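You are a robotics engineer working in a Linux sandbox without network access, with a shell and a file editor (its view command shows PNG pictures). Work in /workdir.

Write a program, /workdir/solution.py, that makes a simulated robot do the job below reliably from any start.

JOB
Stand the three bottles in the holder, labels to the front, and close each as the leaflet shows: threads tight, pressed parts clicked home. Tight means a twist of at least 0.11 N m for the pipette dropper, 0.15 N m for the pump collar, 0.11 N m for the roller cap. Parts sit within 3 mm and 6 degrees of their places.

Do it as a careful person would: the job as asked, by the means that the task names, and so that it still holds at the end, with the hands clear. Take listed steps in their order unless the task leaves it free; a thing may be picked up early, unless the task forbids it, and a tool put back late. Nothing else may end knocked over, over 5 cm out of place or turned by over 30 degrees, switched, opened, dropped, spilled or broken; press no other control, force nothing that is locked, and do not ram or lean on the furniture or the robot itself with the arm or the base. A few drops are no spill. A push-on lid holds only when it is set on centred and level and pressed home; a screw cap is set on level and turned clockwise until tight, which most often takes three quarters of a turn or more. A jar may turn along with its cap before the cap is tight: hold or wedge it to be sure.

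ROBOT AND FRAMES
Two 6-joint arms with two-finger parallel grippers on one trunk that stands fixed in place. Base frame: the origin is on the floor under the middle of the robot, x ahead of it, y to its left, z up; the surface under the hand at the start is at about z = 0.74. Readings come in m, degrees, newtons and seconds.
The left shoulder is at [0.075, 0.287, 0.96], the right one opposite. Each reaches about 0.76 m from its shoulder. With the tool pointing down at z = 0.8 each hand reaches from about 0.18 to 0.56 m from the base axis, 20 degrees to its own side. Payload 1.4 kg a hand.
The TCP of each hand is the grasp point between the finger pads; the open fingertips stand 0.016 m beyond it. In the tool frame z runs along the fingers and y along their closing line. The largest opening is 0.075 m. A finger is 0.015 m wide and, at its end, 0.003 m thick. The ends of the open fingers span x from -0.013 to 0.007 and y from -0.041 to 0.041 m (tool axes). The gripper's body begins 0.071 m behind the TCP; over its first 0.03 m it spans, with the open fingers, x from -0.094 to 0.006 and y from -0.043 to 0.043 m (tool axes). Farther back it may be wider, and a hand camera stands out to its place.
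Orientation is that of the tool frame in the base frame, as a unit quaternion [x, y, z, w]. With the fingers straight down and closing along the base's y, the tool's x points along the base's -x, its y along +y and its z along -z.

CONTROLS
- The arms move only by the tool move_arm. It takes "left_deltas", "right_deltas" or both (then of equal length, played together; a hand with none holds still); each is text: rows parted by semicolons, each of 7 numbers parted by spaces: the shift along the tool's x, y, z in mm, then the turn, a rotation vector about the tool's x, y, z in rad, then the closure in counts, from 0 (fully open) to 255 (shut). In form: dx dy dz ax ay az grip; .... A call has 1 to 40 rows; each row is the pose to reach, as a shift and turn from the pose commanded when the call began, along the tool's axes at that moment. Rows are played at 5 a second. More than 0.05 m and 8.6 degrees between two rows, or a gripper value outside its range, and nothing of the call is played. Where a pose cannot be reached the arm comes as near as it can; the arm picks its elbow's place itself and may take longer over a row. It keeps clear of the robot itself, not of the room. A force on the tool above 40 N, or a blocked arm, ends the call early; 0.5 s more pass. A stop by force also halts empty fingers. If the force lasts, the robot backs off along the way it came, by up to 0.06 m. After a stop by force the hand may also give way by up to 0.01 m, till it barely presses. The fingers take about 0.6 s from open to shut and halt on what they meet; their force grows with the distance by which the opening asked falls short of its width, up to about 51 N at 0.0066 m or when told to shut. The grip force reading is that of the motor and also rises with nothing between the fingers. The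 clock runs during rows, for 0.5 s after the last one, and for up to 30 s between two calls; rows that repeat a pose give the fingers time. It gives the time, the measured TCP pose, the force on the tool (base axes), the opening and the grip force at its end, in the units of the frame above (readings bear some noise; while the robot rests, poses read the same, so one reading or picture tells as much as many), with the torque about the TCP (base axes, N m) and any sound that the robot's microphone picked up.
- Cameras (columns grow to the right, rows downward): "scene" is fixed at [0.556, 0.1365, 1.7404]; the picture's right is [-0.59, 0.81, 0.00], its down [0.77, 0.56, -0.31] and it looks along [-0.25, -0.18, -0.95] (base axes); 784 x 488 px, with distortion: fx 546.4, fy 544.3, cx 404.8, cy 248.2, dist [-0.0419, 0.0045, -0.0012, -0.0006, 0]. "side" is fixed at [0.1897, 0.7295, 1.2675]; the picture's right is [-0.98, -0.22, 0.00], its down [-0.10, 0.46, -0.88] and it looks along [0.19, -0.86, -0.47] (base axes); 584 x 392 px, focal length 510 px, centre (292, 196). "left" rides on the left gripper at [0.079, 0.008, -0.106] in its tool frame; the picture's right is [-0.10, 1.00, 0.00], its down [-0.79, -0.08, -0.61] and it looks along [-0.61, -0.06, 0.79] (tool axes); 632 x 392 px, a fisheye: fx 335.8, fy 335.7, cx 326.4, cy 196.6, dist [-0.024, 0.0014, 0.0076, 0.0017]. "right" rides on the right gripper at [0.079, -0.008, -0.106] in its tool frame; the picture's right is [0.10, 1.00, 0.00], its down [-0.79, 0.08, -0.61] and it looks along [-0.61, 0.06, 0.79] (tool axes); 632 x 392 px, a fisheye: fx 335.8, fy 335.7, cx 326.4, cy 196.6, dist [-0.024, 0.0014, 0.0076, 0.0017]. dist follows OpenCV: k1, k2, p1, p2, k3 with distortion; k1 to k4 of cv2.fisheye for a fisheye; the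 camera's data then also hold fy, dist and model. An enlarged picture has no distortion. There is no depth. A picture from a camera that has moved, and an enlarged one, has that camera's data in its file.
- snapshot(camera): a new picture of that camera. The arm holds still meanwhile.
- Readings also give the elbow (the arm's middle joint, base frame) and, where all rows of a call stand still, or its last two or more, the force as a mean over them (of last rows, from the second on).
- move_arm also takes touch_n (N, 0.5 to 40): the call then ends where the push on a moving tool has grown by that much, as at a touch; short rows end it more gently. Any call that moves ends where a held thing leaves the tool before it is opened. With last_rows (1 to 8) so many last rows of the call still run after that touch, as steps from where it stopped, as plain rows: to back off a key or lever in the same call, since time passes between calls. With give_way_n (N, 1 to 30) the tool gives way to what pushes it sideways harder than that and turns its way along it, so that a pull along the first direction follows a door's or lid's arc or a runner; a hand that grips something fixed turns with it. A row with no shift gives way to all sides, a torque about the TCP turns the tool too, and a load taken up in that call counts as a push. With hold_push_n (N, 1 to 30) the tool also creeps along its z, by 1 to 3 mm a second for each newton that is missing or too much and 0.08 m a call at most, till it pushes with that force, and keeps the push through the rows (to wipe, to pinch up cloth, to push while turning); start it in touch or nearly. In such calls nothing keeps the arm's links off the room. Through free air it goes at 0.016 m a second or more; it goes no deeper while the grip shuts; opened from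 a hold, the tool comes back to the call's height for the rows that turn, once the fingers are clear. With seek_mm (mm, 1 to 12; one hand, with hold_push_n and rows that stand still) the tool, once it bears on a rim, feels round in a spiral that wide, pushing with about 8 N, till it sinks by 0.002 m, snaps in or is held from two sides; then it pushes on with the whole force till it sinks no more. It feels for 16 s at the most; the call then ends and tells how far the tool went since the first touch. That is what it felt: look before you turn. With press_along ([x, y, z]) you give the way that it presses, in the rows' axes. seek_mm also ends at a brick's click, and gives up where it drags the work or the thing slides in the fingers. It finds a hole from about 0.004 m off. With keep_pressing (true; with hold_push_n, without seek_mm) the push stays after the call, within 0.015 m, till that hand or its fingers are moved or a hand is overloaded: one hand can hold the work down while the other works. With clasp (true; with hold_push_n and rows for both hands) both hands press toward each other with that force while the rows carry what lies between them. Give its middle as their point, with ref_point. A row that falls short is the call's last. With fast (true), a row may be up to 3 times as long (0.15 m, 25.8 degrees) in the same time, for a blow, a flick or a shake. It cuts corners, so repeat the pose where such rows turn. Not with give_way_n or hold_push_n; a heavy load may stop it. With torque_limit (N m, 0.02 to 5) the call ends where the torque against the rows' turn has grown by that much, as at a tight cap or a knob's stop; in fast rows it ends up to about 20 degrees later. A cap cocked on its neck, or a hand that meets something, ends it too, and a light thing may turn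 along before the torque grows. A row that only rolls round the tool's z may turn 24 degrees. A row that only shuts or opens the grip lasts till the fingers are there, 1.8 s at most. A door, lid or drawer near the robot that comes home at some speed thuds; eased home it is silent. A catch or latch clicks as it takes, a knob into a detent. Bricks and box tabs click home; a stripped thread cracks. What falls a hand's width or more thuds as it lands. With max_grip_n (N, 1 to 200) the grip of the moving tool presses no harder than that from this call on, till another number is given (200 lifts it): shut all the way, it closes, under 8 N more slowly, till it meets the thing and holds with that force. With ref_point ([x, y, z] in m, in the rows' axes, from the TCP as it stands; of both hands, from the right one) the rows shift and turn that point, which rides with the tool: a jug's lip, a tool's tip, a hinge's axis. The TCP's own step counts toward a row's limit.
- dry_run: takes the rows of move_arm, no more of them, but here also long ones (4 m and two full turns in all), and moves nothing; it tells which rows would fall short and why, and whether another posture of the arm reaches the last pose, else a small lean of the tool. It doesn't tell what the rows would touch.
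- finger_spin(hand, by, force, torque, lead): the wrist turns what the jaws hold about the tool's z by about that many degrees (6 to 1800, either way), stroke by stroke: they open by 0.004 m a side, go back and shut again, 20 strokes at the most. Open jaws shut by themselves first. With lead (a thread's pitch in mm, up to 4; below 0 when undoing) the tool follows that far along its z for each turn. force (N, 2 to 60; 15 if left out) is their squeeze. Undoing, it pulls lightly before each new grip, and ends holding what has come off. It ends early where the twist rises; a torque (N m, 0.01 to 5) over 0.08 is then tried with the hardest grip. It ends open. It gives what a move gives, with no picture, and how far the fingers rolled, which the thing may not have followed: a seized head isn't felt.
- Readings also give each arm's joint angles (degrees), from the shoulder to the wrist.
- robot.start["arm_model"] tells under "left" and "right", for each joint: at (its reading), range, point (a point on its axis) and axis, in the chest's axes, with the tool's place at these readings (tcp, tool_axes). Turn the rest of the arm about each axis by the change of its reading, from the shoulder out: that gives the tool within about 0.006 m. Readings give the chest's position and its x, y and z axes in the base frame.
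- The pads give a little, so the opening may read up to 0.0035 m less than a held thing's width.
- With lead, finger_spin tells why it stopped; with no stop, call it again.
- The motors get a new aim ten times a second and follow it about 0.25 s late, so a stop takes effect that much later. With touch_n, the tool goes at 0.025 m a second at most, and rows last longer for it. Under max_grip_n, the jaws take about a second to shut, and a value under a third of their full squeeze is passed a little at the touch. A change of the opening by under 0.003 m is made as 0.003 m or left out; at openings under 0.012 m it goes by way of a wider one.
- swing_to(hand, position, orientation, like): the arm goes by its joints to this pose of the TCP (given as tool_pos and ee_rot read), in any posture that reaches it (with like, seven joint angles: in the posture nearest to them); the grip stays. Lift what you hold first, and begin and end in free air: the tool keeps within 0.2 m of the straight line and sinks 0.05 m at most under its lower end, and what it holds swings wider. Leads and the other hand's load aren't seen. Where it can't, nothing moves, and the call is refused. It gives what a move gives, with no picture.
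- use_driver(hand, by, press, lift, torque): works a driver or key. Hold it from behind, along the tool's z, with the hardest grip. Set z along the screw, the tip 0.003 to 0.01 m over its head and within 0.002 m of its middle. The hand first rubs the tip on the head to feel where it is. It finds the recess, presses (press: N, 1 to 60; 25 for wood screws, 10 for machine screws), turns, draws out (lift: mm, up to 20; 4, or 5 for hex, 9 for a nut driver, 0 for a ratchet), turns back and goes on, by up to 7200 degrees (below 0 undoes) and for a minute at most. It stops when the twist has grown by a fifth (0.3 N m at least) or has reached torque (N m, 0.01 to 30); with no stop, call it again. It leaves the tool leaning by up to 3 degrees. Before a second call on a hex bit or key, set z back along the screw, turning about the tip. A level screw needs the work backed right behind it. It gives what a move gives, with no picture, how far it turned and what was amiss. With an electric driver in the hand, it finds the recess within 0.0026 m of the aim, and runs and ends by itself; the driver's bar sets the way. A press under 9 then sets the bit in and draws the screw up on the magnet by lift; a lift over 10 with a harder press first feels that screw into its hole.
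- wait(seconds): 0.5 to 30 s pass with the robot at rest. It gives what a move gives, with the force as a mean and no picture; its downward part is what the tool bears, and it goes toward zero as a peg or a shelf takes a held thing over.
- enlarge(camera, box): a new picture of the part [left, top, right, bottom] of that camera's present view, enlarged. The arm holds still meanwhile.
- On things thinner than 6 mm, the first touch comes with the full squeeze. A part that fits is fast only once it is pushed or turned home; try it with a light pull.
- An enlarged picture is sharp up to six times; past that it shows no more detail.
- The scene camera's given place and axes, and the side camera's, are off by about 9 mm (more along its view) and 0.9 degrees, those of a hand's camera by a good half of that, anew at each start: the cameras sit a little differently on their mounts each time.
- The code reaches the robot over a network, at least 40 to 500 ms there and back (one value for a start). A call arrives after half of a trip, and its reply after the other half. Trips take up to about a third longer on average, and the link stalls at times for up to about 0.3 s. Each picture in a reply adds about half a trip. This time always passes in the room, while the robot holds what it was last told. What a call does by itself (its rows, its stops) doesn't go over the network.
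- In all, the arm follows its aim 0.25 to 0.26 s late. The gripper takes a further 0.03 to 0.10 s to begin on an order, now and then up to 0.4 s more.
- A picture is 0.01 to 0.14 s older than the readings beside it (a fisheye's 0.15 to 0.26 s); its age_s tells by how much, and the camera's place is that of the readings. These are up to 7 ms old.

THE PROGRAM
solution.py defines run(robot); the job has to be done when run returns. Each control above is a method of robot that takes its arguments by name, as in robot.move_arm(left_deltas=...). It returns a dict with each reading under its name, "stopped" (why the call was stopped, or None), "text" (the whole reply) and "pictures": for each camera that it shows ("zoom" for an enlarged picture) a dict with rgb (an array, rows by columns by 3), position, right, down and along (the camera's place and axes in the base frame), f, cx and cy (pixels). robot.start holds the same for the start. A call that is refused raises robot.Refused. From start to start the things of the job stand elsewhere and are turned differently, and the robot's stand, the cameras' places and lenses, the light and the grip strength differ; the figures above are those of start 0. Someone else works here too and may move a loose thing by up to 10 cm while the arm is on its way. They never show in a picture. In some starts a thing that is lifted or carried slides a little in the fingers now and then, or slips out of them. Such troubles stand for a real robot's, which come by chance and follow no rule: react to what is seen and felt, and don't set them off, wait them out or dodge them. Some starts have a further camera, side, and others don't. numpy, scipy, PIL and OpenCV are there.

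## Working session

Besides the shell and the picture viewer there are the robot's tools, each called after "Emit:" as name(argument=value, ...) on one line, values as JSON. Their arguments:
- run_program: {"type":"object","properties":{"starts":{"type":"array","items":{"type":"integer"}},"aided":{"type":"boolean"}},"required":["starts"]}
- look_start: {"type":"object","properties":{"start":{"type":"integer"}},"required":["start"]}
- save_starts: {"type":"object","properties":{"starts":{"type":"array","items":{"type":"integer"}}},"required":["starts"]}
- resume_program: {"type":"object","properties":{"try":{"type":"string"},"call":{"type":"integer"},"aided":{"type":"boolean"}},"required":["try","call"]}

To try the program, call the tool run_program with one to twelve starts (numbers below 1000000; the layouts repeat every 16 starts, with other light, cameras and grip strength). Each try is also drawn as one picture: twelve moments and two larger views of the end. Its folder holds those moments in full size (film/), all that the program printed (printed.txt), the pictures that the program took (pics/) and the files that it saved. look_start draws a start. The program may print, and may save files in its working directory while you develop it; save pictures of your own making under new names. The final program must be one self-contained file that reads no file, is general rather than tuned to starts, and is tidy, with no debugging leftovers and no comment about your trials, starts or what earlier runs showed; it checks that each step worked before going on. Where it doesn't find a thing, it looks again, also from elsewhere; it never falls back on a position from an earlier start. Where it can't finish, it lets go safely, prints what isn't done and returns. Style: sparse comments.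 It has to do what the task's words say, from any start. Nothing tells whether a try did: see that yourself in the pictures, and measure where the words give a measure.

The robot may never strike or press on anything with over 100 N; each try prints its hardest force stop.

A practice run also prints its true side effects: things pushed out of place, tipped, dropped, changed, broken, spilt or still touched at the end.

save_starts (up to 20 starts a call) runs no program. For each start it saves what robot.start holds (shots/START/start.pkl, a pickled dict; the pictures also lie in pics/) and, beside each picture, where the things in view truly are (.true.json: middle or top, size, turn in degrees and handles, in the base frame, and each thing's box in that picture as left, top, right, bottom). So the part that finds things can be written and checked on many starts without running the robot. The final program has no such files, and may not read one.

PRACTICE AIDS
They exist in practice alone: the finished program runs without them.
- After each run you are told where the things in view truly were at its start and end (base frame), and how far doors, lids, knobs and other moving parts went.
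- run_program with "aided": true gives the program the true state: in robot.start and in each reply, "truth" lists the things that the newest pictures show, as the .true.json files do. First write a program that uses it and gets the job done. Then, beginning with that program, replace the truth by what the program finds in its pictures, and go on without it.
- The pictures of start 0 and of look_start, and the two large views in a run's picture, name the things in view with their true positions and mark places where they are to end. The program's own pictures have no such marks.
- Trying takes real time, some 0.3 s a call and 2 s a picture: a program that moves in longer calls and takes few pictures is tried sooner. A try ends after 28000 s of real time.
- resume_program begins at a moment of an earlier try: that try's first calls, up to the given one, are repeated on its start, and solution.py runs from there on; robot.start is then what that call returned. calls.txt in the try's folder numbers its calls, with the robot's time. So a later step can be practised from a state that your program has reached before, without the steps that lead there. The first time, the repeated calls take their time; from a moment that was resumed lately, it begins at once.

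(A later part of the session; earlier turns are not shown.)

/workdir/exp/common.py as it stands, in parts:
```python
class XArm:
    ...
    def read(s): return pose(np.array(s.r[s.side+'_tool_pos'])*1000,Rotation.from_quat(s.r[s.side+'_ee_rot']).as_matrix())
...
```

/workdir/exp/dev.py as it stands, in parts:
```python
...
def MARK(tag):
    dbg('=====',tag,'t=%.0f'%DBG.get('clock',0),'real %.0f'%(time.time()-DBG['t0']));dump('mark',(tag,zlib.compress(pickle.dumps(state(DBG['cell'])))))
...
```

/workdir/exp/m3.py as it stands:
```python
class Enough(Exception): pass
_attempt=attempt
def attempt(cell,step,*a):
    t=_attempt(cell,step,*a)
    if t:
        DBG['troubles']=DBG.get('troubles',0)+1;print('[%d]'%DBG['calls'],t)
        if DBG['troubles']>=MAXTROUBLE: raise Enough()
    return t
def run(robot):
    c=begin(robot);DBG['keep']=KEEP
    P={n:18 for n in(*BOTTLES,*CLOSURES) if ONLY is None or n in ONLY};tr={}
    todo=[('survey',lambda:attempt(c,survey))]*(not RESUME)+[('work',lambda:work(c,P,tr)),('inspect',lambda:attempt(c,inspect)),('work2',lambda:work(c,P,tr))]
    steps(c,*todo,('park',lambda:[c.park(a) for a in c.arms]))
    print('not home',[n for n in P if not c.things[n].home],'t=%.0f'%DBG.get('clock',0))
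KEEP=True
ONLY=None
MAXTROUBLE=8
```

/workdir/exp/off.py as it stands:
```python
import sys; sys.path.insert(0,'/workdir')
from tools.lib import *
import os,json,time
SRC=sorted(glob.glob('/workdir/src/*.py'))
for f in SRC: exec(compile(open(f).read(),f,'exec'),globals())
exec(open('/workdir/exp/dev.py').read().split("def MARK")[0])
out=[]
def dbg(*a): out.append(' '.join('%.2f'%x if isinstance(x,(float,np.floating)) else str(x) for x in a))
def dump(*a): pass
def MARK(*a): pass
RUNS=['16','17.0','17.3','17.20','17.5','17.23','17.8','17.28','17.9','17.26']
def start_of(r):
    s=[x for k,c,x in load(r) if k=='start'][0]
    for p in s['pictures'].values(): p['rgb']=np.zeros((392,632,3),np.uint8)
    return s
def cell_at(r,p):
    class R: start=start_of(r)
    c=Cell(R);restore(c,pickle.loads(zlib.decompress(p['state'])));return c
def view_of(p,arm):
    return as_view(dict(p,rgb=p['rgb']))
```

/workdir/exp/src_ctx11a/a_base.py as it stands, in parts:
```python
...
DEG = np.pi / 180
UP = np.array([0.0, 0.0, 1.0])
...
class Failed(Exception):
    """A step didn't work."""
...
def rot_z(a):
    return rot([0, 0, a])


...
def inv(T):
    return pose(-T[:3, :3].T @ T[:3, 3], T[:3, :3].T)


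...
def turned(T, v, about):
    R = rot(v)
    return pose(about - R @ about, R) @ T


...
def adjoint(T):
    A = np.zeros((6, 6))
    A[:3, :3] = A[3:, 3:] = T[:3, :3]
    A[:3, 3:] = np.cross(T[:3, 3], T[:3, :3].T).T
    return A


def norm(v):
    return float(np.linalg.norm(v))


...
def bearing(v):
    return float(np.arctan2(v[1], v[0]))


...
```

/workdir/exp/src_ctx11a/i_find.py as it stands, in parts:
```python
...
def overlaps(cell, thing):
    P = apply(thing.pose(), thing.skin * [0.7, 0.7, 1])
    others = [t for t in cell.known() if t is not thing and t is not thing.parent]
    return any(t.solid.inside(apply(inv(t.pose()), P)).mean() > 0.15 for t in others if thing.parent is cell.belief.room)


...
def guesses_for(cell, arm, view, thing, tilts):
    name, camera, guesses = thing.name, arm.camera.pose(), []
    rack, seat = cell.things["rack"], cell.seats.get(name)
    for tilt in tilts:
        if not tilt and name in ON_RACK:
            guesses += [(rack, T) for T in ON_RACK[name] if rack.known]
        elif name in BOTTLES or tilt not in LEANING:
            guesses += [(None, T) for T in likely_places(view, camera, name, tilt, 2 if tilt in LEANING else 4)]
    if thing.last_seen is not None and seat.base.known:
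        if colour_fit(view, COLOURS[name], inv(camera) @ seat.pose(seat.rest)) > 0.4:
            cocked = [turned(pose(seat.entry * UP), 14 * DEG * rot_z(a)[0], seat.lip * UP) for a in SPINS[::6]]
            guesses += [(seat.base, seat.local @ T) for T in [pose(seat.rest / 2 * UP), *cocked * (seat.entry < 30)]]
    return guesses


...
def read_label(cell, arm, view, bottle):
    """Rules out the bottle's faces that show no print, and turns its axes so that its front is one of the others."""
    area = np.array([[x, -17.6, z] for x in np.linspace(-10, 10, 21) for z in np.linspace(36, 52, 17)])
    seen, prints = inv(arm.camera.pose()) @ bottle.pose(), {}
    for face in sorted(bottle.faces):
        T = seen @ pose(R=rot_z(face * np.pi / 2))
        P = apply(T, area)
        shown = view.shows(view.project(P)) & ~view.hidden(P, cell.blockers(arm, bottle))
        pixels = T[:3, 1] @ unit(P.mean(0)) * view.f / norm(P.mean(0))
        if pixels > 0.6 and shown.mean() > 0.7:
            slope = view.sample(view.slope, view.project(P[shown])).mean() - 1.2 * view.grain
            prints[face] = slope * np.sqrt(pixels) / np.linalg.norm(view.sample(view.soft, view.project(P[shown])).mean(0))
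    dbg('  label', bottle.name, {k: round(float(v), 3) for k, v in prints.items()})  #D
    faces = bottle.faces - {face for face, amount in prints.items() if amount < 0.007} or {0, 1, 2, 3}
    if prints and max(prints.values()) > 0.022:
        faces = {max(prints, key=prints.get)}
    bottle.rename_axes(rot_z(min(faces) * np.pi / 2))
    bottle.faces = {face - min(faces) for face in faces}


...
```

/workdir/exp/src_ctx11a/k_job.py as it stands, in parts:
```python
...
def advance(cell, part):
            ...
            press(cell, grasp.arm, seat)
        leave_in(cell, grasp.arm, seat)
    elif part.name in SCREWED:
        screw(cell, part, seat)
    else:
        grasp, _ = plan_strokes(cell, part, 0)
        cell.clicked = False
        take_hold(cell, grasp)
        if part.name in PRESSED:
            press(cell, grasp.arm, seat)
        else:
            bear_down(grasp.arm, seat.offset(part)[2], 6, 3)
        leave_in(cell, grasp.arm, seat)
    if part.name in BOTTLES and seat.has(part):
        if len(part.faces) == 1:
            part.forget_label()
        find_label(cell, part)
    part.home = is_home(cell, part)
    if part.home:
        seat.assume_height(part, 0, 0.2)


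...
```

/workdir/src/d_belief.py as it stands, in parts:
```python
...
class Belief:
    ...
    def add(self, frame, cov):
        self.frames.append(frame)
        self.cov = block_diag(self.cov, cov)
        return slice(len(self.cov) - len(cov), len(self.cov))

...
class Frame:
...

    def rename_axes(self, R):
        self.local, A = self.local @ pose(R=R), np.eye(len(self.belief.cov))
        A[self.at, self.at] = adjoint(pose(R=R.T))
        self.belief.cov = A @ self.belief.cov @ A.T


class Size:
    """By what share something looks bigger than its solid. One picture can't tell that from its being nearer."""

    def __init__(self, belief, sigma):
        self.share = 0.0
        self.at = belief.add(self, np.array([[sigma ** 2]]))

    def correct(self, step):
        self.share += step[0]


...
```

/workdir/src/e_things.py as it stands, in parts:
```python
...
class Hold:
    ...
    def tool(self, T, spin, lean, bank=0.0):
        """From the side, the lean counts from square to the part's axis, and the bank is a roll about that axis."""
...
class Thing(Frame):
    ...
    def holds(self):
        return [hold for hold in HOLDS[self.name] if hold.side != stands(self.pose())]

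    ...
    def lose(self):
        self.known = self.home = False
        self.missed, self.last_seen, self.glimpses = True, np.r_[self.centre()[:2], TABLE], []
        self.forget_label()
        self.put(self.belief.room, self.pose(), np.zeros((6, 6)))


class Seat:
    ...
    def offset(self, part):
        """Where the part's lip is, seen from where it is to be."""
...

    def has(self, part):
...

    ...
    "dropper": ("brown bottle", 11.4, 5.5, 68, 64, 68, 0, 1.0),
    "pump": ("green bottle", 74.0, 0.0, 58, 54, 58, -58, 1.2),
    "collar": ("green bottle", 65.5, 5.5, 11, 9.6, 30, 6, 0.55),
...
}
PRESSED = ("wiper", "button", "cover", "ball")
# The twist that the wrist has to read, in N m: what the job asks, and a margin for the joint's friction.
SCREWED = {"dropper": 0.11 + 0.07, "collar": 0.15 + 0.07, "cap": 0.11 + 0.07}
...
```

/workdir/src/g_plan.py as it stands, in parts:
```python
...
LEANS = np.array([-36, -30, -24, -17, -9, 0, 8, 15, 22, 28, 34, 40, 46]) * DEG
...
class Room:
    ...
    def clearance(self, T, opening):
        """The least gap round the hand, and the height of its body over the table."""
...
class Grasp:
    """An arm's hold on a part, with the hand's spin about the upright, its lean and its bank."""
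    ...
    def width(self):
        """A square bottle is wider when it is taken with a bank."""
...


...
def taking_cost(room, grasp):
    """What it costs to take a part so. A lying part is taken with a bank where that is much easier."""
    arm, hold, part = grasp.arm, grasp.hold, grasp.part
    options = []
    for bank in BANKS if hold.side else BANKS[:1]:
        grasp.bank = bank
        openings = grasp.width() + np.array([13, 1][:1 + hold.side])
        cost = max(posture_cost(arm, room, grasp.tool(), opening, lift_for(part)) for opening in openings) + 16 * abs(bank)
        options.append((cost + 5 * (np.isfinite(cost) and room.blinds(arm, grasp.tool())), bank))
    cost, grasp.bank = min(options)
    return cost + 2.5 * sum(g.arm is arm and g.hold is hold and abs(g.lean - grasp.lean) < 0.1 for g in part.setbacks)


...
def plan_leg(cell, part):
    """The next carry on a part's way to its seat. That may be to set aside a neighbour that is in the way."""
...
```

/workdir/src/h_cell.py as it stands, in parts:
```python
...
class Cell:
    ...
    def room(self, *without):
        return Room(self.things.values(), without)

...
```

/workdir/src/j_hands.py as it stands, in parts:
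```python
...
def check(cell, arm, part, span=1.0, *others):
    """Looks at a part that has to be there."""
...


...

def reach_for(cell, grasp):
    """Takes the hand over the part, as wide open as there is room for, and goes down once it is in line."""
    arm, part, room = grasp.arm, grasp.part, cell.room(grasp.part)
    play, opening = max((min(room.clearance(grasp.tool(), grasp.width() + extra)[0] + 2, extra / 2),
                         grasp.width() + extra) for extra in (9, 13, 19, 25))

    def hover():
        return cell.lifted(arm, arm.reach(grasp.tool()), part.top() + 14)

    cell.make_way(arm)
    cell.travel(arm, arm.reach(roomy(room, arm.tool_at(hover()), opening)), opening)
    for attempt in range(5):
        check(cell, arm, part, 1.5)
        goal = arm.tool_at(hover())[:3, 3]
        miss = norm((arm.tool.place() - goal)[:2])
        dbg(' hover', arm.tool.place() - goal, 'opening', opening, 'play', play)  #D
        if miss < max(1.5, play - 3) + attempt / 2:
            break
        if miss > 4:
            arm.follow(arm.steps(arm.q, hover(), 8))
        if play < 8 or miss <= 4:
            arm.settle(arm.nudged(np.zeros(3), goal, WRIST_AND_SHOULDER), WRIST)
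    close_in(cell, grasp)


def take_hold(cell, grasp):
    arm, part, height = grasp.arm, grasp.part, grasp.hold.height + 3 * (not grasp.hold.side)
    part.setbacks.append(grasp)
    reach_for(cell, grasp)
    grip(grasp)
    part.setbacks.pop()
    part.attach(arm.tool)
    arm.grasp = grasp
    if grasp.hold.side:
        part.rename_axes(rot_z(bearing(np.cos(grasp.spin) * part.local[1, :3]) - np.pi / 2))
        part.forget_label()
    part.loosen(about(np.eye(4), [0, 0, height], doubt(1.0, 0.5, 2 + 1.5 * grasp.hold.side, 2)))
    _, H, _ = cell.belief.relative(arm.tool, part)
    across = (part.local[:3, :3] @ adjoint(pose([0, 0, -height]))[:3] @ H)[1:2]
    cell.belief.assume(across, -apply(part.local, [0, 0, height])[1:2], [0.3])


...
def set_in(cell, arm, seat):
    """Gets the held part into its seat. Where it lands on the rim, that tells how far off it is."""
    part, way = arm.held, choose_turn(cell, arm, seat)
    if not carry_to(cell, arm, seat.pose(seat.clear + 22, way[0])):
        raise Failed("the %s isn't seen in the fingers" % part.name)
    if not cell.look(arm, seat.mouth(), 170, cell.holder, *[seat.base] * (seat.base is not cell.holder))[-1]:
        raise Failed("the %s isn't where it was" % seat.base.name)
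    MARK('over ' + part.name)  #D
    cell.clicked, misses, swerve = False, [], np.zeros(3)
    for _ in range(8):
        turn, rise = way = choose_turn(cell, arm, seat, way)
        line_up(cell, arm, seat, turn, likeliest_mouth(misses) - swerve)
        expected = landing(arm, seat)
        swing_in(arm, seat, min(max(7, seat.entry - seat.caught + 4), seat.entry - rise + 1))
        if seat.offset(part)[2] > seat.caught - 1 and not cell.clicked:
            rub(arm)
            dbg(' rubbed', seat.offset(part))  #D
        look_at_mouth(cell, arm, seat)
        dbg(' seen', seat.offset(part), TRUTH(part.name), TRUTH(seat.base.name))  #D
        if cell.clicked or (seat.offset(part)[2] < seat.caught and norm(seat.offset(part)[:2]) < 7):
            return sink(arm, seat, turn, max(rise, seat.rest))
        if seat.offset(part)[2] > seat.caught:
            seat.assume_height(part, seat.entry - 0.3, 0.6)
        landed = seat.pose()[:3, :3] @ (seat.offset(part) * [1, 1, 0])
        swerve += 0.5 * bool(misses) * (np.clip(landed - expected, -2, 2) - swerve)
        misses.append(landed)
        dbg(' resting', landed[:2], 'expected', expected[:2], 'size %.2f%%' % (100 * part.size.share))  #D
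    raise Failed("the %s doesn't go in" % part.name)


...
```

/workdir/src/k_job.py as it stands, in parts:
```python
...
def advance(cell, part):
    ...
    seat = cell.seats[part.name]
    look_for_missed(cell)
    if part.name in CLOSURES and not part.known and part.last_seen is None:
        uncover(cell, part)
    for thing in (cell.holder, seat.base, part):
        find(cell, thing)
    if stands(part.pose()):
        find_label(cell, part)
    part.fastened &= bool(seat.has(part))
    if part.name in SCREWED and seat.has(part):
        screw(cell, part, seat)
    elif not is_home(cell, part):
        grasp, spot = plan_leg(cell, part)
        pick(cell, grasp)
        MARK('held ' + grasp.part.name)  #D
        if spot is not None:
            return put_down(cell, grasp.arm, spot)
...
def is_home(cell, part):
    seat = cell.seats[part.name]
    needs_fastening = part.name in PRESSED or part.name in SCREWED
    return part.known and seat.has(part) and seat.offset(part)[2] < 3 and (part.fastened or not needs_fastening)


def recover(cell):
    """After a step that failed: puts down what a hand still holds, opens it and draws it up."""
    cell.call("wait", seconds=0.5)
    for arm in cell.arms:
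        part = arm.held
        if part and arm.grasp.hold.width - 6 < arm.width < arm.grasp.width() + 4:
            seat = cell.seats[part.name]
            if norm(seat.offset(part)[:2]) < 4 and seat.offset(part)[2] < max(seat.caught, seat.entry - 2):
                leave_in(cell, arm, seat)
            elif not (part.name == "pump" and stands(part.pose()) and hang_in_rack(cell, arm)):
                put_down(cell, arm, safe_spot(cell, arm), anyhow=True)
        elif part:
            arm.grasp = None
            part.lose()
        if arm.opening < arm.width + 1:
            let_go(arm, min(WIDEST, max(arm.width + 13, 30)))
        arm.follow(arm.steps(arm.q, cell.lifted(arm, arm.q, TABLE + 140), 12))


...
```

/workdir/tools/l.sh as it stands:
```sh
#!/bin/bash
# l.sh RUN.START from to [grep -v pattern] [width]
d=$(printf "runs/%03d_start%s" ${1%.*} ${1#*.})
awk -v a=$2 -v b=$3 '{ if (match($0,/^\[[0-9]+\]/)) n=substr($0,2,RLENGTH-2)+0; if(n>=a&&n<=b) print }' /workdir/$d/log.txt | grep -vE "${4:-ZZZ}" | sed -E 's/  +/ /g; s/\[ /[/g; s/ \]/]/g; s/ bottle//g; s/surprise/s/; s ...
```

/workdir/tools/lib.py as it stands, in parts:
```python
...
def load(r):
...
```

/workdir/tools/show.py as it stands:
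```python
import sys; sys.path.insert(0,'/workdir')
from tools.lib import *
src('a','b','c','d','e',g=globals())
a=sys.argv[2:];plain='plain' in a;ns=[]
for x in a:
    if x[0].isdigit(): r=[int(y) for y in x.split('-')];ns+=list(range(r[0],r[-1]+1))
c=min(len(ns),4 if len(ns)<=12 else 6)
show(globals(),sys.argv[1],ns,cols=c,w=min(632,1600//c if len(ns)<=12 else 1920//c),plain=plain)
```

```bash
cd /workdir && for n in "wiper:66" "button:89" "cover:62.3" "ball:66" "pump:74" "brown bottle:14" "blue bottle:14" "dropper:11.4" "collar:65.5" "cap:62.7"; do p=${n%:*}; h=${n#*:}; grep -hE "\]  left $p " runs/03[0-5]_start*/log.txt | sed -E 's/\[ +/[/g; s/  +/ /g' | python3 -c "
import sys,re
z=[]
for l in sys.stdin:
    v=[float(x) for x in re.findall(r'\[([^\]]*)\]',l)[1].split()]
    if v[2]<200: z.append(round(v[2]-$h,1))
print('$p',sorted(z))"; done
```

```text
wiper [-0.1, -0.1, -0.1, 0.1, 0.2, 0.3, 0.3, 0.5, 0.5, 0.7, 0.7, 0.9, 0.9, 1.0, 1.0, 1.0, 1.1, 1.1, 1.4, 1.4, 1.4, 1.5, 1.7, 2.9]
button [-1.0, -0.9, -0.6, -0.5, -0.1, 0.1, 0.2, 0.3, 0.4, 0.6, 0.7, 0.7, 0.8, 0.8, 0.8, 1.0, 1.0, 1.0, 1.2, 1.4, 1.5]
cover [-4.1, -2.1, -2.0, -1.5, -1.5, -1.4, -1.2, -0.4, 0.0, 0.5, 0.7, 0.7, 0.7, 0.7, 0.7, 0.9, 0.9, 1.5, 2.0, 2.0]
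ball [-0.5, -0.2, -0.2, -0.2, -0.2, -0.0, 0.1, 0.2, 0.2, 0.4, 0.5, 0.6, 0.7, 0.8, 0.9, 1.1, 1.3, 1.7, 2.0]
pump [-0.4, 0.8, 0.9, 0.9, 1.2, 1.2, 1.3, 1.3, 1.3, 1.3, 1.3, 1.4, 1.4, 1.4, 1.5, 1.5, 1.7, 1.8, 1.8, 2.3, 2.7, 2.7]
brown bottle [-1.8, -1.0, -0.6, -0.6, -0.5, -0.3, -0.3, -0.2, -0.2, -0.1, -0.1, 0.1, 0.1, 0.1, 0.1, 0.1, 0.2, 0.2, 0.2, 0.3, 0.3, 0.4, 0.6, 0.6, 0.7, 0.8, 0.8, 1.0, 1.1, 1.3, 1.4, 1.6]
blue bottle [-1.0, -0.8, -0.5, -0.5, -0.4, -0.4, -0.3, -0.3, -0.2, -0.2, 0.1, 0.1, 0.1, 0.2, 0.2, 0.2, 0.2, 0.3, 0.3, 0.4, 0.4, 0.5, 0.5, 0.7, 0.7, 0.8, 0.8, 0.9, 1.3, 1.3, 1.5, 1.6]
dropper [-0.6, -0.6, -0.2, -0.1, 0.2, 0.4, 0.4, 0.4, 0.6, 0.8, 0.8, 0.8, 0.9, 0.9, 0.9, 1.0, 1.0, 1.1, 1.2, 1.4, 2.0, 2.7, 4.2, 5.5, 5.5, 5.5, 5.5, 5.5, 5.5, 5.5, 5.5, 5.7, 6.3, 6.5, 7.4, 7.9, 8.1, 8.3, 8.5, 9.5, 9.6, 9.8]
collar [-0.3, -0.2, 0.1, 0.3, 0.3, 0.4, 0.4, 0.4, 0.5, 0.5, 0.5, 0.7, 0.7, 0.7, 0.9, 0.9, 0.9, 1.0, 1.1, 1.5, 1.5, 5.5, 6.0, 6.0, 6.4, 6.4, 6.6, 6.8, 6.9, 6.9, 7.0, 7.0, 7.0, 7.1, 7.1, 7.2, 7.3, 7.4, 7.4, 7.5, 7.5, 7.6]
cap [-0.5, -0.2, -0.1, -0.1, 0.1, 0.1, 0.2, 0.2, 0.3, 0.3, 0.3, 0.4, 0.5, 0.5, 0.5, 0.8, 0.9, 1.1, 1.2, 6.0, 6.0, 6.1, 6.3, 6.4, 6.5, 6.6, 6.6, 6.6, 6.8, 6.8, 6.8, 7.0, 7.1, 7.1, 7.2, 7.3, 7.5, 8.0]
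```

```bash
cd /workdir; grep -hE "TROUBLE" runs/03[0-5]_start*/log.txt | sed -E 's/^\[[0-9]+\] //; s/(brown|green|blue) //' | cut -c1-70 | sort | uniq -c | sort -rn | head -40
```

```text
     25 TROUBLE no arm can take the bottle to its place
     10 TROUBLE the fingers missed the bottle
     10 TROUBLE dropped bottle in row 8
      9 TROUBLE the bottle isn't where it was
      9 TROUBLE the bottle isn't where it should be
      8 TROUBLE dropped bottle in row 7
      7 TROUBLE the label of the bottle can't be made out
      7 TROUBLE dropped bottle in row 6
      7 TROUBLE dropped bottle in row 5
      7     if DBG['troubles']>=MAXTROUBLE: raise Enough()
      6 TROUBLE no arm can take the collar to its place
      5 TROUBLE the fingers come down on something beside the bottle
      4 TROUBLE the cover isn't where it should be
      4 TROUBLE dropped bottle in row 4
      3 TROUBLE the wiper isn't where it should be
      3 TROUBLE the right arm was stopped: stopped in row 5 (right hand): the 
      3 TROUBLE the fingers missed the dropper
      3 TROUBLE the cover doesn't go in
      3 TROUBLE the collar isn't where it should be
      2 TROUBLE the fingers don't get round the pump
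      2 TROUBLE the fingers don't get round the ball
      2 TROUBLE no arm can take the wiper to its place
      1 TROUBLE the right arm was stopped: stopped in row 6 (right hand): the 
      1 TROUBLE the right arm was stopped: out of reach
      1 TROUBLE the left arm was stopped: stopped in row 7 (left hand): the he
      1 TROUBLE the left arm was stopped: stopped in row 6 (left hand): the he
      1 TROUBLE the left arm was stopped: stopped in row 3 (left hand): the he
      1 TROUBLE the left arm can't reach
      1 TROUBLE the fingers missed the wiper
      1 TROUBLE the fingers don't get round the wiper
      1 TROUBLE the fingers don't get round the dropper
      1 TROUBLE the fingers don't get round the bottle
      1 TROUBLE the cover sticks on its way in
      1 TROUBLE the cover can't be lined up over its seat
      1 TROUBLE the button isn't where it should be
      1 TROUBLE the bottle is nowhere to be seen
      1 TROUBLE the bottle doesn't go in
      1 TROUBLE the bottle can't go to its seat the way it is held
```

```bash
cd /workdir && cat tools/lib.py | head -30; cat > tools/jumps.py <<'EOF'
import sys; sys.path.insert(0,'/workdir')
from tools.lib import *
import re
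for d in sorted(glob.glob('runs/0*_start*')):
    n=int(d[5:8])
    if n<int(sys.argv[1]): continue
    r='%d.%s'%(n,d[14:])
    try: X=load(r)
    except Exception as e: continue
    last={};tag='';res=[];moved=set()
    for k,c,x in X:
        if k=='mark':
            tag=x[0]
            if tag.startswith('held'): moved.add(tag[5:])
        if k=='pic':
            for nm,t in (x.get('truth') or {}).items():
                p=np.array(t['centre'])*1000
                if nm in last and nm not in moved and np.linalg.norm((p-last[nm])[:2])>9 and abs(p[2]-last[nm][2])<3: res.append('%s %.0fmm @%s[%d]'%(nm,np.linalg.norm(p-last[nm]),tag,c))
                last[nm]=p
    if res: print(r,res[:5])
EOF
python3 tools/jumps.py 20 2>&1 | cut -c1-220
```

```text
import pickle,glob,sys,cv2,numpy as np
np.set_printoptions(precision=2,suppress=True,linewidth=200)
def rd(r):
    r=str(r)
    if '/' in r: return r
    a=r.split('.')
    return sorted(glob.glob('/workdir/runs/%03d_start%s'%(int(a[0]),a[1] if len(a)>1 else '*')))[0]
def load(r):
    o=[]
    with open(rd(r)+'/log.pkl','rb') as f:
        while 1:
            try:o.append(pickle.load(f))
            except EOFError:break
    return o
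class Pic(dict):
    def __missing__(s,k):
        if k=='rgb': return cv2.imread(glob.glob(s['dir']+'/p%03d.*'%s['n'])[0])[:,:,::-1].copy()
        raise KeyError(k)
def pics(r): return [Pic(x,dir=rd(r),call=c) for k,c,x in load(r) if k=='pic']
def sheet(ims,cols,name,w=520,h=None,rgb=True):
    h=h or w;o=[]
    for i in ims:
        i=np.ascontiguousarray(i[:,:,::-1] if rgb else i);k=min(w/i.shape[1],h/i.shape[0])
        i=cv2.resize(i,(int(i.shape[1]*k),int(i.shape[0]*k)),interpolation=cv2.INTER_AREA if k<1 else cv2.INTER_CUBIC)
        c=np.zeros((h,w,3),np.uint8);c[:i.shape[0],:i.shape[1]]=i;o.append(c)
    while len(o)%cols: o.append(o[0]*0)
    cv2.imwrite('/workdir/v/'+name,np.vstack([np.hstack(o[i:i+cols]) for i in range(0,len(o),cols)]))
def src(*names,g=None):
    for n in names:
        f=glob.glob('/workdir/src/%s_*.py'%n)[0]
25.1 ['wiper 11mm @wiper[521]']
25.2 ['ball 10mm @ball[163]', 'dropper 26mm @pump[243]', 'dropper 70mm @button[280]', 'wiper 9mm @wiper[454]', 'wiper 9mm @wiper[502]']
25.9 ['ball 10mm @ball[166]', 'wiper 11mm @wiper[599]']
27.49 ['wiper 44mm @wiper[131]']
28.50 ['dropper 26mm @held wiper[129]']
30.50 ['dropper 26mm @green bottle[79]', 'collar 66mm @collar[259]']
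31.43 ['dropper 17mm @wiper[173]', 'button 90mm @button[452]']
31.44 ['cover 51mm @cover[383]']
32.52 ['dropper 26mm @brown bottle[49]', 'wiper 10mm @brown bottle[66]']
33.2 ['dropper 18mm @blue bottle[346]']
33.4 ['dropper 26mm @brown bottle[71]']
34.4 ['dropper 26mm @brown bottle[102]']
35.20 ['dropper 26mm @brown bottle[53]', 'collar 65mm @collar[327]']
35.23 ['dropper 10mm @dropper[231]']
35.34 ['dropper 26mm @held wiper[139]']
```

```bash
cd /workdir && grep -hE -B4 "TROUBLE.*isn't where it was" runs/03[0-5]_start*/log.txt | grep -E "NOT SEEN|=====" | cut -c1-100 | head -20; echo; for t in holder "brown bottle" "green bottle" "blue bottle"; do echo $t $(grep -hE "NOT SEEN $t" runs/03[125]_start*/log.txt | wc -l) $(grep -hE "  fit $t" runs/03[125]_start*/log.txt | wc -l); done; grep -hE "NOT SEEN holder" runs/03[125]_start*/log.txt | cut -c1-90 | head -8
```

```text
[82] ===== brown bottle t=191 real 288
[84]   NOT SEEN brown bottle SLIP sup 0.34 weak 0.20 n 302 surprise 1.5 [ 1.55  9.52 -2.49  6.88 -0.
[344] ===== blue bottle t=723 real 952
[346]   NOT SEEN blue bottle  sup 0.33 weak 0.19 n 295 surprise 2.9 [-3.09 -1.25 -4.96  0.22  0.67 -
[88]   NOT SEEN brown bottle  sup 0.18 weak 0.03 n 293 surprise 2.3 [ 4.58  2.48  0.8  -0.01 -0.34  
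[134]   NOT SEEN brown bottle  sup 0.17 weak 0.02 n 294 surprise 2.2 [ 5.75 -0.09  0.8  -0.15 -0.67 
[234]   NOT SEEN brown bottle  sup 0.37 weak 0.17 n 298 surprise 2.2 [-1.52 -1.19 -1.36 -0.11 -0.3  
[275]   NOT SEEN brown bottle SLIP sup 0.18 weak 0.11 n 290 surprise 3.7 [-12.37  -2.32  -8.91   8.1
[323]   NOT SEEN brown bottle SLIP sup 0.18 weak 0.10 n 298 surprise 3.4 [  1.83 -14.58  -6.12   3.1
[366]   NOT SEEN brown bottle  sup 0.36 weak 0.19 n 300 surprise 1.7 [-0.31  0.64  0.22  0.1  -0.44 
[666]   NOT SEEN green bottle SLIP sup 0.78 weak 0.09 n 38 surprise 4.3 [ 2.05  2.68 -5.64  1.36 -2.

holder 30 574
brown bottle 3 524
green bottle 10 931
blue bottle 1 546
[12]   NOT SEEN holder
[12]   NOT SEEN holder
[12]   NOT SEEN holder
[32]   NOT SEEN holder  sup 0.77 weak 0.37 n 14 surprise 2.7 [-15.46  -0.14  -5.     0.17 
[191]   NOT SEEN holder SLIP sup 0.00 weak 0.00 n 0 surprise 5.4 [ -1.99 -19.52 -11.82  -1
[386]   NOT SEEN holder
[14]   NOT SEEN holder
[43]   NOT SEEN holder
```

```bash
cd /workdir && cat > /tmp/e3.py <<'EOF'
import sys; sys.path.insert(0,'/workdir')
from tools.ed import *
sub('src/k_job.py','part.fastened &= bool(seat.has(part))','part.fastened &= part.parent is seat.base')
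cut('src/k_job.py','''    needs_fastening =''','''def recover(cell):''','''    if part.name in PRESSED:
        return part.known and part.fastened and part.parent is seat.base
    return part.known and seat.has(part) and seat.offset(part)[2] < 3 and (part.fastened or part.name not in SCREWED)


''')
sub('src/e_things.py','"pump": ("green bottle", 74.0,','"pump": ("green bottle", 75.0,')
sub('src/e_things.py','''PRESSED = (''','''# Lying on their sides, these look alike either way round.
TWO_WAY = ("collar", "button", "cover", "cap")
PRESSED = (''')
cut('src/d_belief.py','''    def rename_axes(self, R):''','''class Size:''','''    def rename_axes(self, turn, point=(0, 0, 0)):
        T, A = turned(np.eye(4), turn, np.array(point)), np.eye(len(self.belief.cov))
        self.local, A[self.at, self.at] = self.local @ T, adjoint(inv(T))
        self.belief.cov = A @ self.belief.cov @ A.T


''')
sub('src/j_hands.py','part.rename_axes(rot_z(bearing(np.cos(grasp.spin) * part.local[1, :3]) - np.pi / 2))','part.rename_axes((bearing(np.cos(grasp.spin) * part.local[1, :3]) - np.pi / 2) * UP)')
sub('src/i_find.py','bottle.rename_axes(rot_z(min(faces) * np.pi / 2))','bottle.rename_axes(min(faces) * np.pi / 2 * UP)')
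sub('src/i_find.py','if thing.last_seen is not None and seat.base.known:','if seat and seat.base.known and thing.last_seen is not None:')
sub('src/i_find.py','if t is not thing and t is not thing.parent]','if thing not in (t, t.parent)]')
sub('src/j_hands.py','''        raise Failed("the %s isn't where it was" % seat.base.name)
    MARK''','''        seat.base.lose()
        raise Failed("the %s isn't where it was" % seat.base.name)
    MARK''')
sub('src/j_hands.py','''    cell.clicked, misses, swerve = False, [], np.zeros(3)
    for _ in range(8):''','''    cell.clicked, misses, swerve, blocked = False, [], np.zeros(3), 0
    while len(misses) + 4 * blocked < 8:''')
sub('src/j_hands.py','''        if seat.offset(part)[2] > seat.caught:
            seat.assume_height''','''        if seat.offset(part)[2] > seat.entry + 4:
            blocked += 1
            continue
        if seat.offset(part)[2] > seat.caught:
            seat.assume_height''')
sub('src/j_hands.py','''    raise Failed("the %s doesn't go in" % part.name)''','''    if part.name in TWO_WAY and arm.grasp.hold.side:
        part.rename_axes([np.pi, 0, 0], part.middle)
    raise Failed("the %s doesn't go in" % part.name)''')
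sub('src/j_hands.py','''        check(cell, arm, part, 1.5)
''','''        check(cell, arm, part, 1.5, *[part.parent] * (part.parent is cell.seats[part.name].base))
''')
sub('src/j_hands.py','''    reach_for(cell, grasp)
    for _ in range(int(7''','''    reach_for(cell, grasp)
    if not seat.has(part):
        raise Failed("the %s isn't on its thread" % part.name)
    for _ in range(int(7''')
EOF
python3 /tmp/e3.py; grep -n -A4 "^def turned\|^def rot(" src/a_base.py; grep -n "rename_axes" -r src exp/*.py | cut -c1-120; python3 exp/planchk.py all 15 7 3 8 12 2>&1 | cut -c1-400
```

```text
41:def rot(v):
42-    return cv2.Rodrigues(np.asarray(v, float).reshape(3, 1))[0]
43-
44-
45-def rotvec(R):
--
77:def turned(T, v, about):
78-    R = rot(v)
79-    return pose(about - R @ about, R) @ T
80-
81-
src/i_find.py:243:    bottle.rename_axes(min(faces) * np.pi / 2 * UP)
src/j_hands.py:92:        part.rename_axes((bearing(np.cos(grasp.spin) * part.local[1, :3]) - np.pi / 2) * UP)
src/j_hands.py:225:        part.rename_axes([np.pi, 0, 0], part.middle)
src/d_belief.py:83:    def rename_axes(self, turn, point=(0, 0, 0)):
-- 15 []
   brown:l22/1 green:l28/1 blue :l34/7> blue :r28/1 wiper:l-30h12 s0/16 dropp:r-9h62 s180/14> dropp:r-24h62 s0/5 (l8 180) pump:r34/3 colla:r28/2 (l22 90) butto:r28/2 cover:l28/1 ball:r28/2 cap:l34/2 (r28 80) 29s
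-- 7 []
   brown:l28/2 green:l28/2 blue :l15/5> blue :r22/1 wiper:r22/1 dropp:r-17h62 s0/4 (r8 180) pump:r15/1 colla:r22/1 (r8 160) butto:r8/0 cover:r22/1 ball:r22/1 cap:r15/0 (r15 170) 11s
-- 3 []
   brown:l40/3 green:l34/2 blue :l28/1 wiper:r28/2 dropp:r22h84 s180/8 (r28 80) pump:r28/2 colla:r22/1 (r15 160) butto:r15/1 cover:l34/2 ball:r22/1 cap:r28/1 (r15 180) 7s
-- 8 []
   brown:l15/0 green:l15/0 blue :l15/0 wiper:r22/1 dropp:l40h84 s180/8 (l8 180) pump:r15/1 colla:r22/1 (l8 160) butto:r8/0 cover:l15/0 ball:r22/1 cap:l15/0 (r15 180) 9s
-- 12 []
   brown:l22/3 green:l15/1 blue :l22/6> blue :l28/1 wiper:r22/1 dropp:r-9h84 s0/12 (l8 180) pump:r34/3 colla:r28/3 (l22 140) butto:r28/2 cover:l22/0 ball:r40/5 cap:l28/2 (l28 70) 9s
```

```bash
cd /workdir && cat > exp/planat.py <<'EOF'
exec(open('/workdir/exp/off.py').read())
r,name=sys.argv[1],sys.argv[2]
for call in map(int,sys.argv[3:]):
    m=[x for k,c,x in load(r) if k=='mark' and c==call][-1];c=cell_at(r,dict(state=m[1]));out.clear()
    try: g,spot=plan_leg(c,c.things[name]);print('->',g.part.name,g.arm.side,g.hold.height,round(g.lean/DEG),round(g.bank/DEG),spot is not None)
    except Failed as e: print(e)
    print('\n'.join(l[:130] for l in out))
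EOF
python3 exp/planat.py 35.31 wiper 153; bash tools/l.sh 35.31 153 200 'settle|pic |fit |TEXT|close in|hover' 170
```

```text
-> dropper right 62 -9 0 True
PLAN direct wiper 62.46 here 42.40 there 1.64
PLAN wiper 50.98 right h 12 lean 15 spin 0 bank -16 via (array([ 385.39, -193.49,  743.96]), 60)
PLAN direct dropper inf here 26.44 there 1.47
PLAN dropper 37.81 right h 62 lean -9 spin 180 bank 0 via (array([ 398.01, -290.  ,  744.08]), 300)
[153] label blue {0: 0.163}
[153] ===== wiper t=369 real 438
[153] PLAN direct wiper 50.440 here 29.475 there 1.639
[153] PLAN wiper 38.059 right h 12 lean 15 spin 0 bank 0 via (array([385.39, -193.49, 743.96]), 60)
[153] PLAN direct dropper inf here 16.838 there 1.470
[153] PLAN dropper 31.806 right h 62 lean -24 spin 180 bank 0 via (array([415., -60., 740.]), 180)
[164] gripped 29.000 from 49.800 rows 6 force 26.000
[165] gripped 29.000 from 29.000 rows 3 force 26.400
[165] TROUBLE the fingers missed the dropper
[169] ===== wiper t=417 real 500
[169] PLAN direct wiper 50.327 here 32.140 there 1.639
[169] PLAN wiper 40.633 right h 12 lean 8 spin 0 bank 0 via (array([385.27, -193.44, 743.98]), 60)
[169] PLAN direct dropper inf here 19.135 there 1.469
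[169] PLAN dropper 29.394 right h 62 lean -9 spin 180 bank 0 via (array([397.88, -289.94, 744.08]), 300)
[179] gripped 36.600 from 49.800 rows 6 force 27.100
[180] gripped 36.600 from 36.600 rows 4 force 27.500
[180] TROUBLE the fingers missed the dropper
[184] ===== wiper t=458 real 545
[184] PLAN direct wiper 56.402 here 21.837 there 1.639
[184] PLAN wiper 30.335 right h 12 lean 8 spin 0 bank 0 via (array([385.84, -193.73, 743.98]), 60)
[184] PLAN direct dropper inf here 28.010 there 1.481
[184] PLAN dropper 39.222 right h 84 lean 34 spin 0 bank 30 via (array([417.82, -194.82, 743.94]), 160)
[194] gripped 14.200 from 25.400 rows 4 force 22.300
[196] ===== held dropper t=498 real 589
[200] put down 2.249 [-1. 0.4 2.6] <droppe [433 -208 748 775] y-160 t90>
```

```bash
cd /workdir && cat > /tmp/t.py <<'EOF'
exec(open('/workdir/exp/off.py').read())
r='35.31';m=[x for k,c,x in load(r) if k=='mark' and c==153][-1];c=cell_at(r,dict(state=m[1]));p=c.things['dropper'];room=c.room(p)
for h in p.holds():
  res=[]
  for arm in c.arms:
    for lean in LEANS:
      for s in (0,np.pi):
        g=Grasp(arm,p,h,s,lean);k=taking_cost(room,g)
        if np.isfinite(k): res.append((round(k,1),arm.side,round(lean/DEG),round(s/DEG),round(g.bank/DEG),[round(room.clearance(g.tool(),g.width()+e)[0],1) for e in (13,1)]))
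  print(h.height,sorted(res)[:4])
EOF
python3 /tmp/t.py; python3 tools/show.py 35.31 62-65 plain
```

```text
62 [(np.float64(25.8), 'right', -24, 180, 0, [np.float64(0.2), np.float64(-0.8)]), (np.float64(26.0), 'right', -30, 180, 0, [np.float64(0.2), np.float64(-0.8)]), (np.float64(27.3), 'right', -9, 180, 0, [np.float64(-0.7), np.float64(-1.0)]), (np.float64(27.4), 'right', -17, 180, 0, [np.float64(-0.1), np.float64(-1.0)])]
84 [(np.float64(35.5), 'right', -24, 180, -16, [np.float64(-0.8), np.float64(-0.0)]), (np.float64(36.4), 'right', -30, 180, -16, [np.float64(-0.8), np.float64(-0.2)]), (np.float64(37.1), 'right', -17, 180, -16, [np.float64(-1.0), np.float64(-0.7)]), (np.float64(37.6), 'right', 28, 0, 30, [np.float64(-1.1), np.float64(-0.7)])]
```

View /workdir/v/a.jpg

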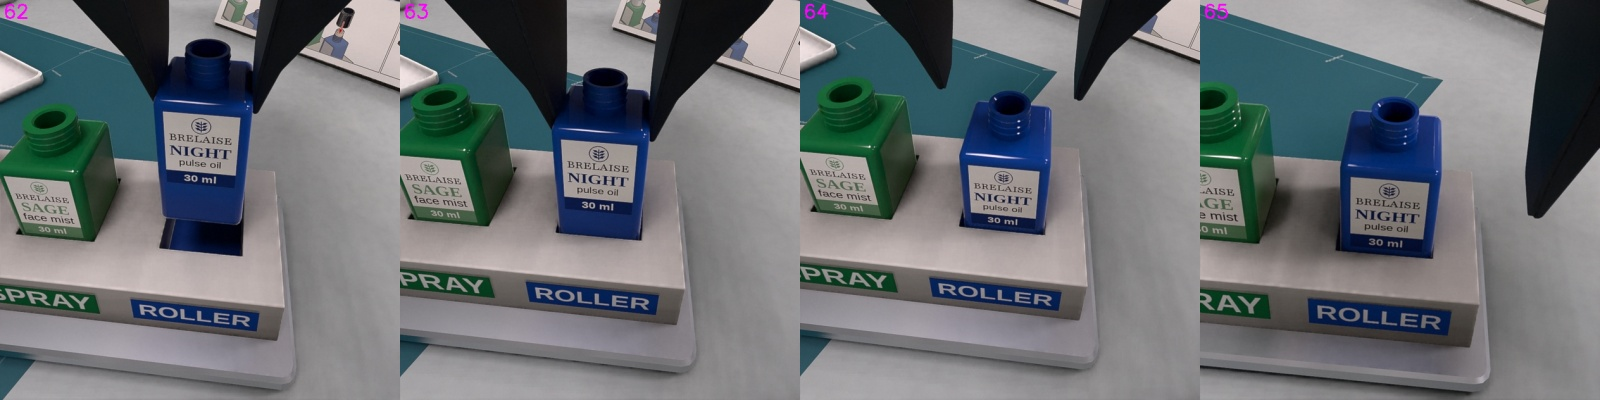

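```bash
cd /workdir && bash tools/l.sh 35.31 153 200 'ZZ' 40 | grep " pic " | tr '\n' ' '; python3 tools/show.py 35.31 66 68 70 73 75 76 77 78 plain
```

```text
[153] pic 65 f 987 [155] pic 66 f 497 [158] pic 67 f 630 [161] pic 68 f 619 [163] pic 69 f 621 [171] pic 70 f 471 [173] pic 71 f 477 [175] pic 72 f 481 [178] pic 73 f 641 [187] pic 74 f 368 [190] pic 75 f 335 [193] pic 76 f 433 [196] pic 77 f 431 [198] pic 78 f 430 
```

View /workdir/v/a.jpg

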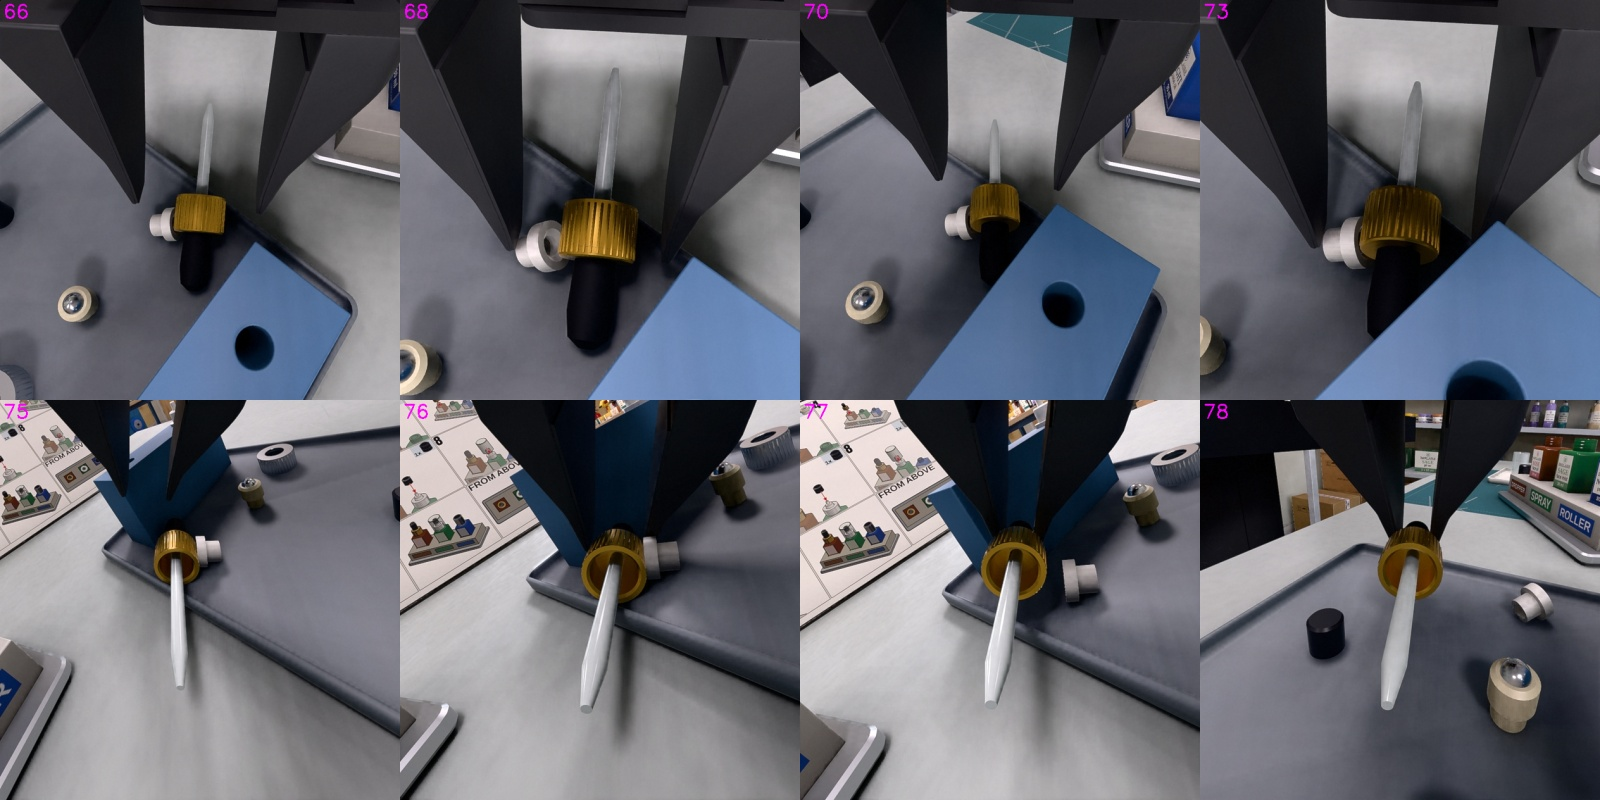

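```bash
cd /workdir && cat > /tmp/e4.py <<'EOF'
import sys; sys.path.insert(0,'/workdir')
from tools.ed import *
sub('src/g_plan.py','''    return cost + 2.5 * sum(g.arm is arm and g.hold is hold and abs(g.lean - grasp.lean) < 0.1 for g in part.setbacks)''','''    failed = [g for g in part.setbacks if g.hold is hold]
    return cost + sum(10 * hold.side + 2.5 * (g.arm is arm and abs(g.lean - grasp.lean) < 0.1) for g in failed)''')
EOF
python3 /tmp/e4.py; python3 tools/mk.py exp/m3.py; python3 -c "import ast;ast.parse(open('solution.py').read())"
```

```text
(no output)
```

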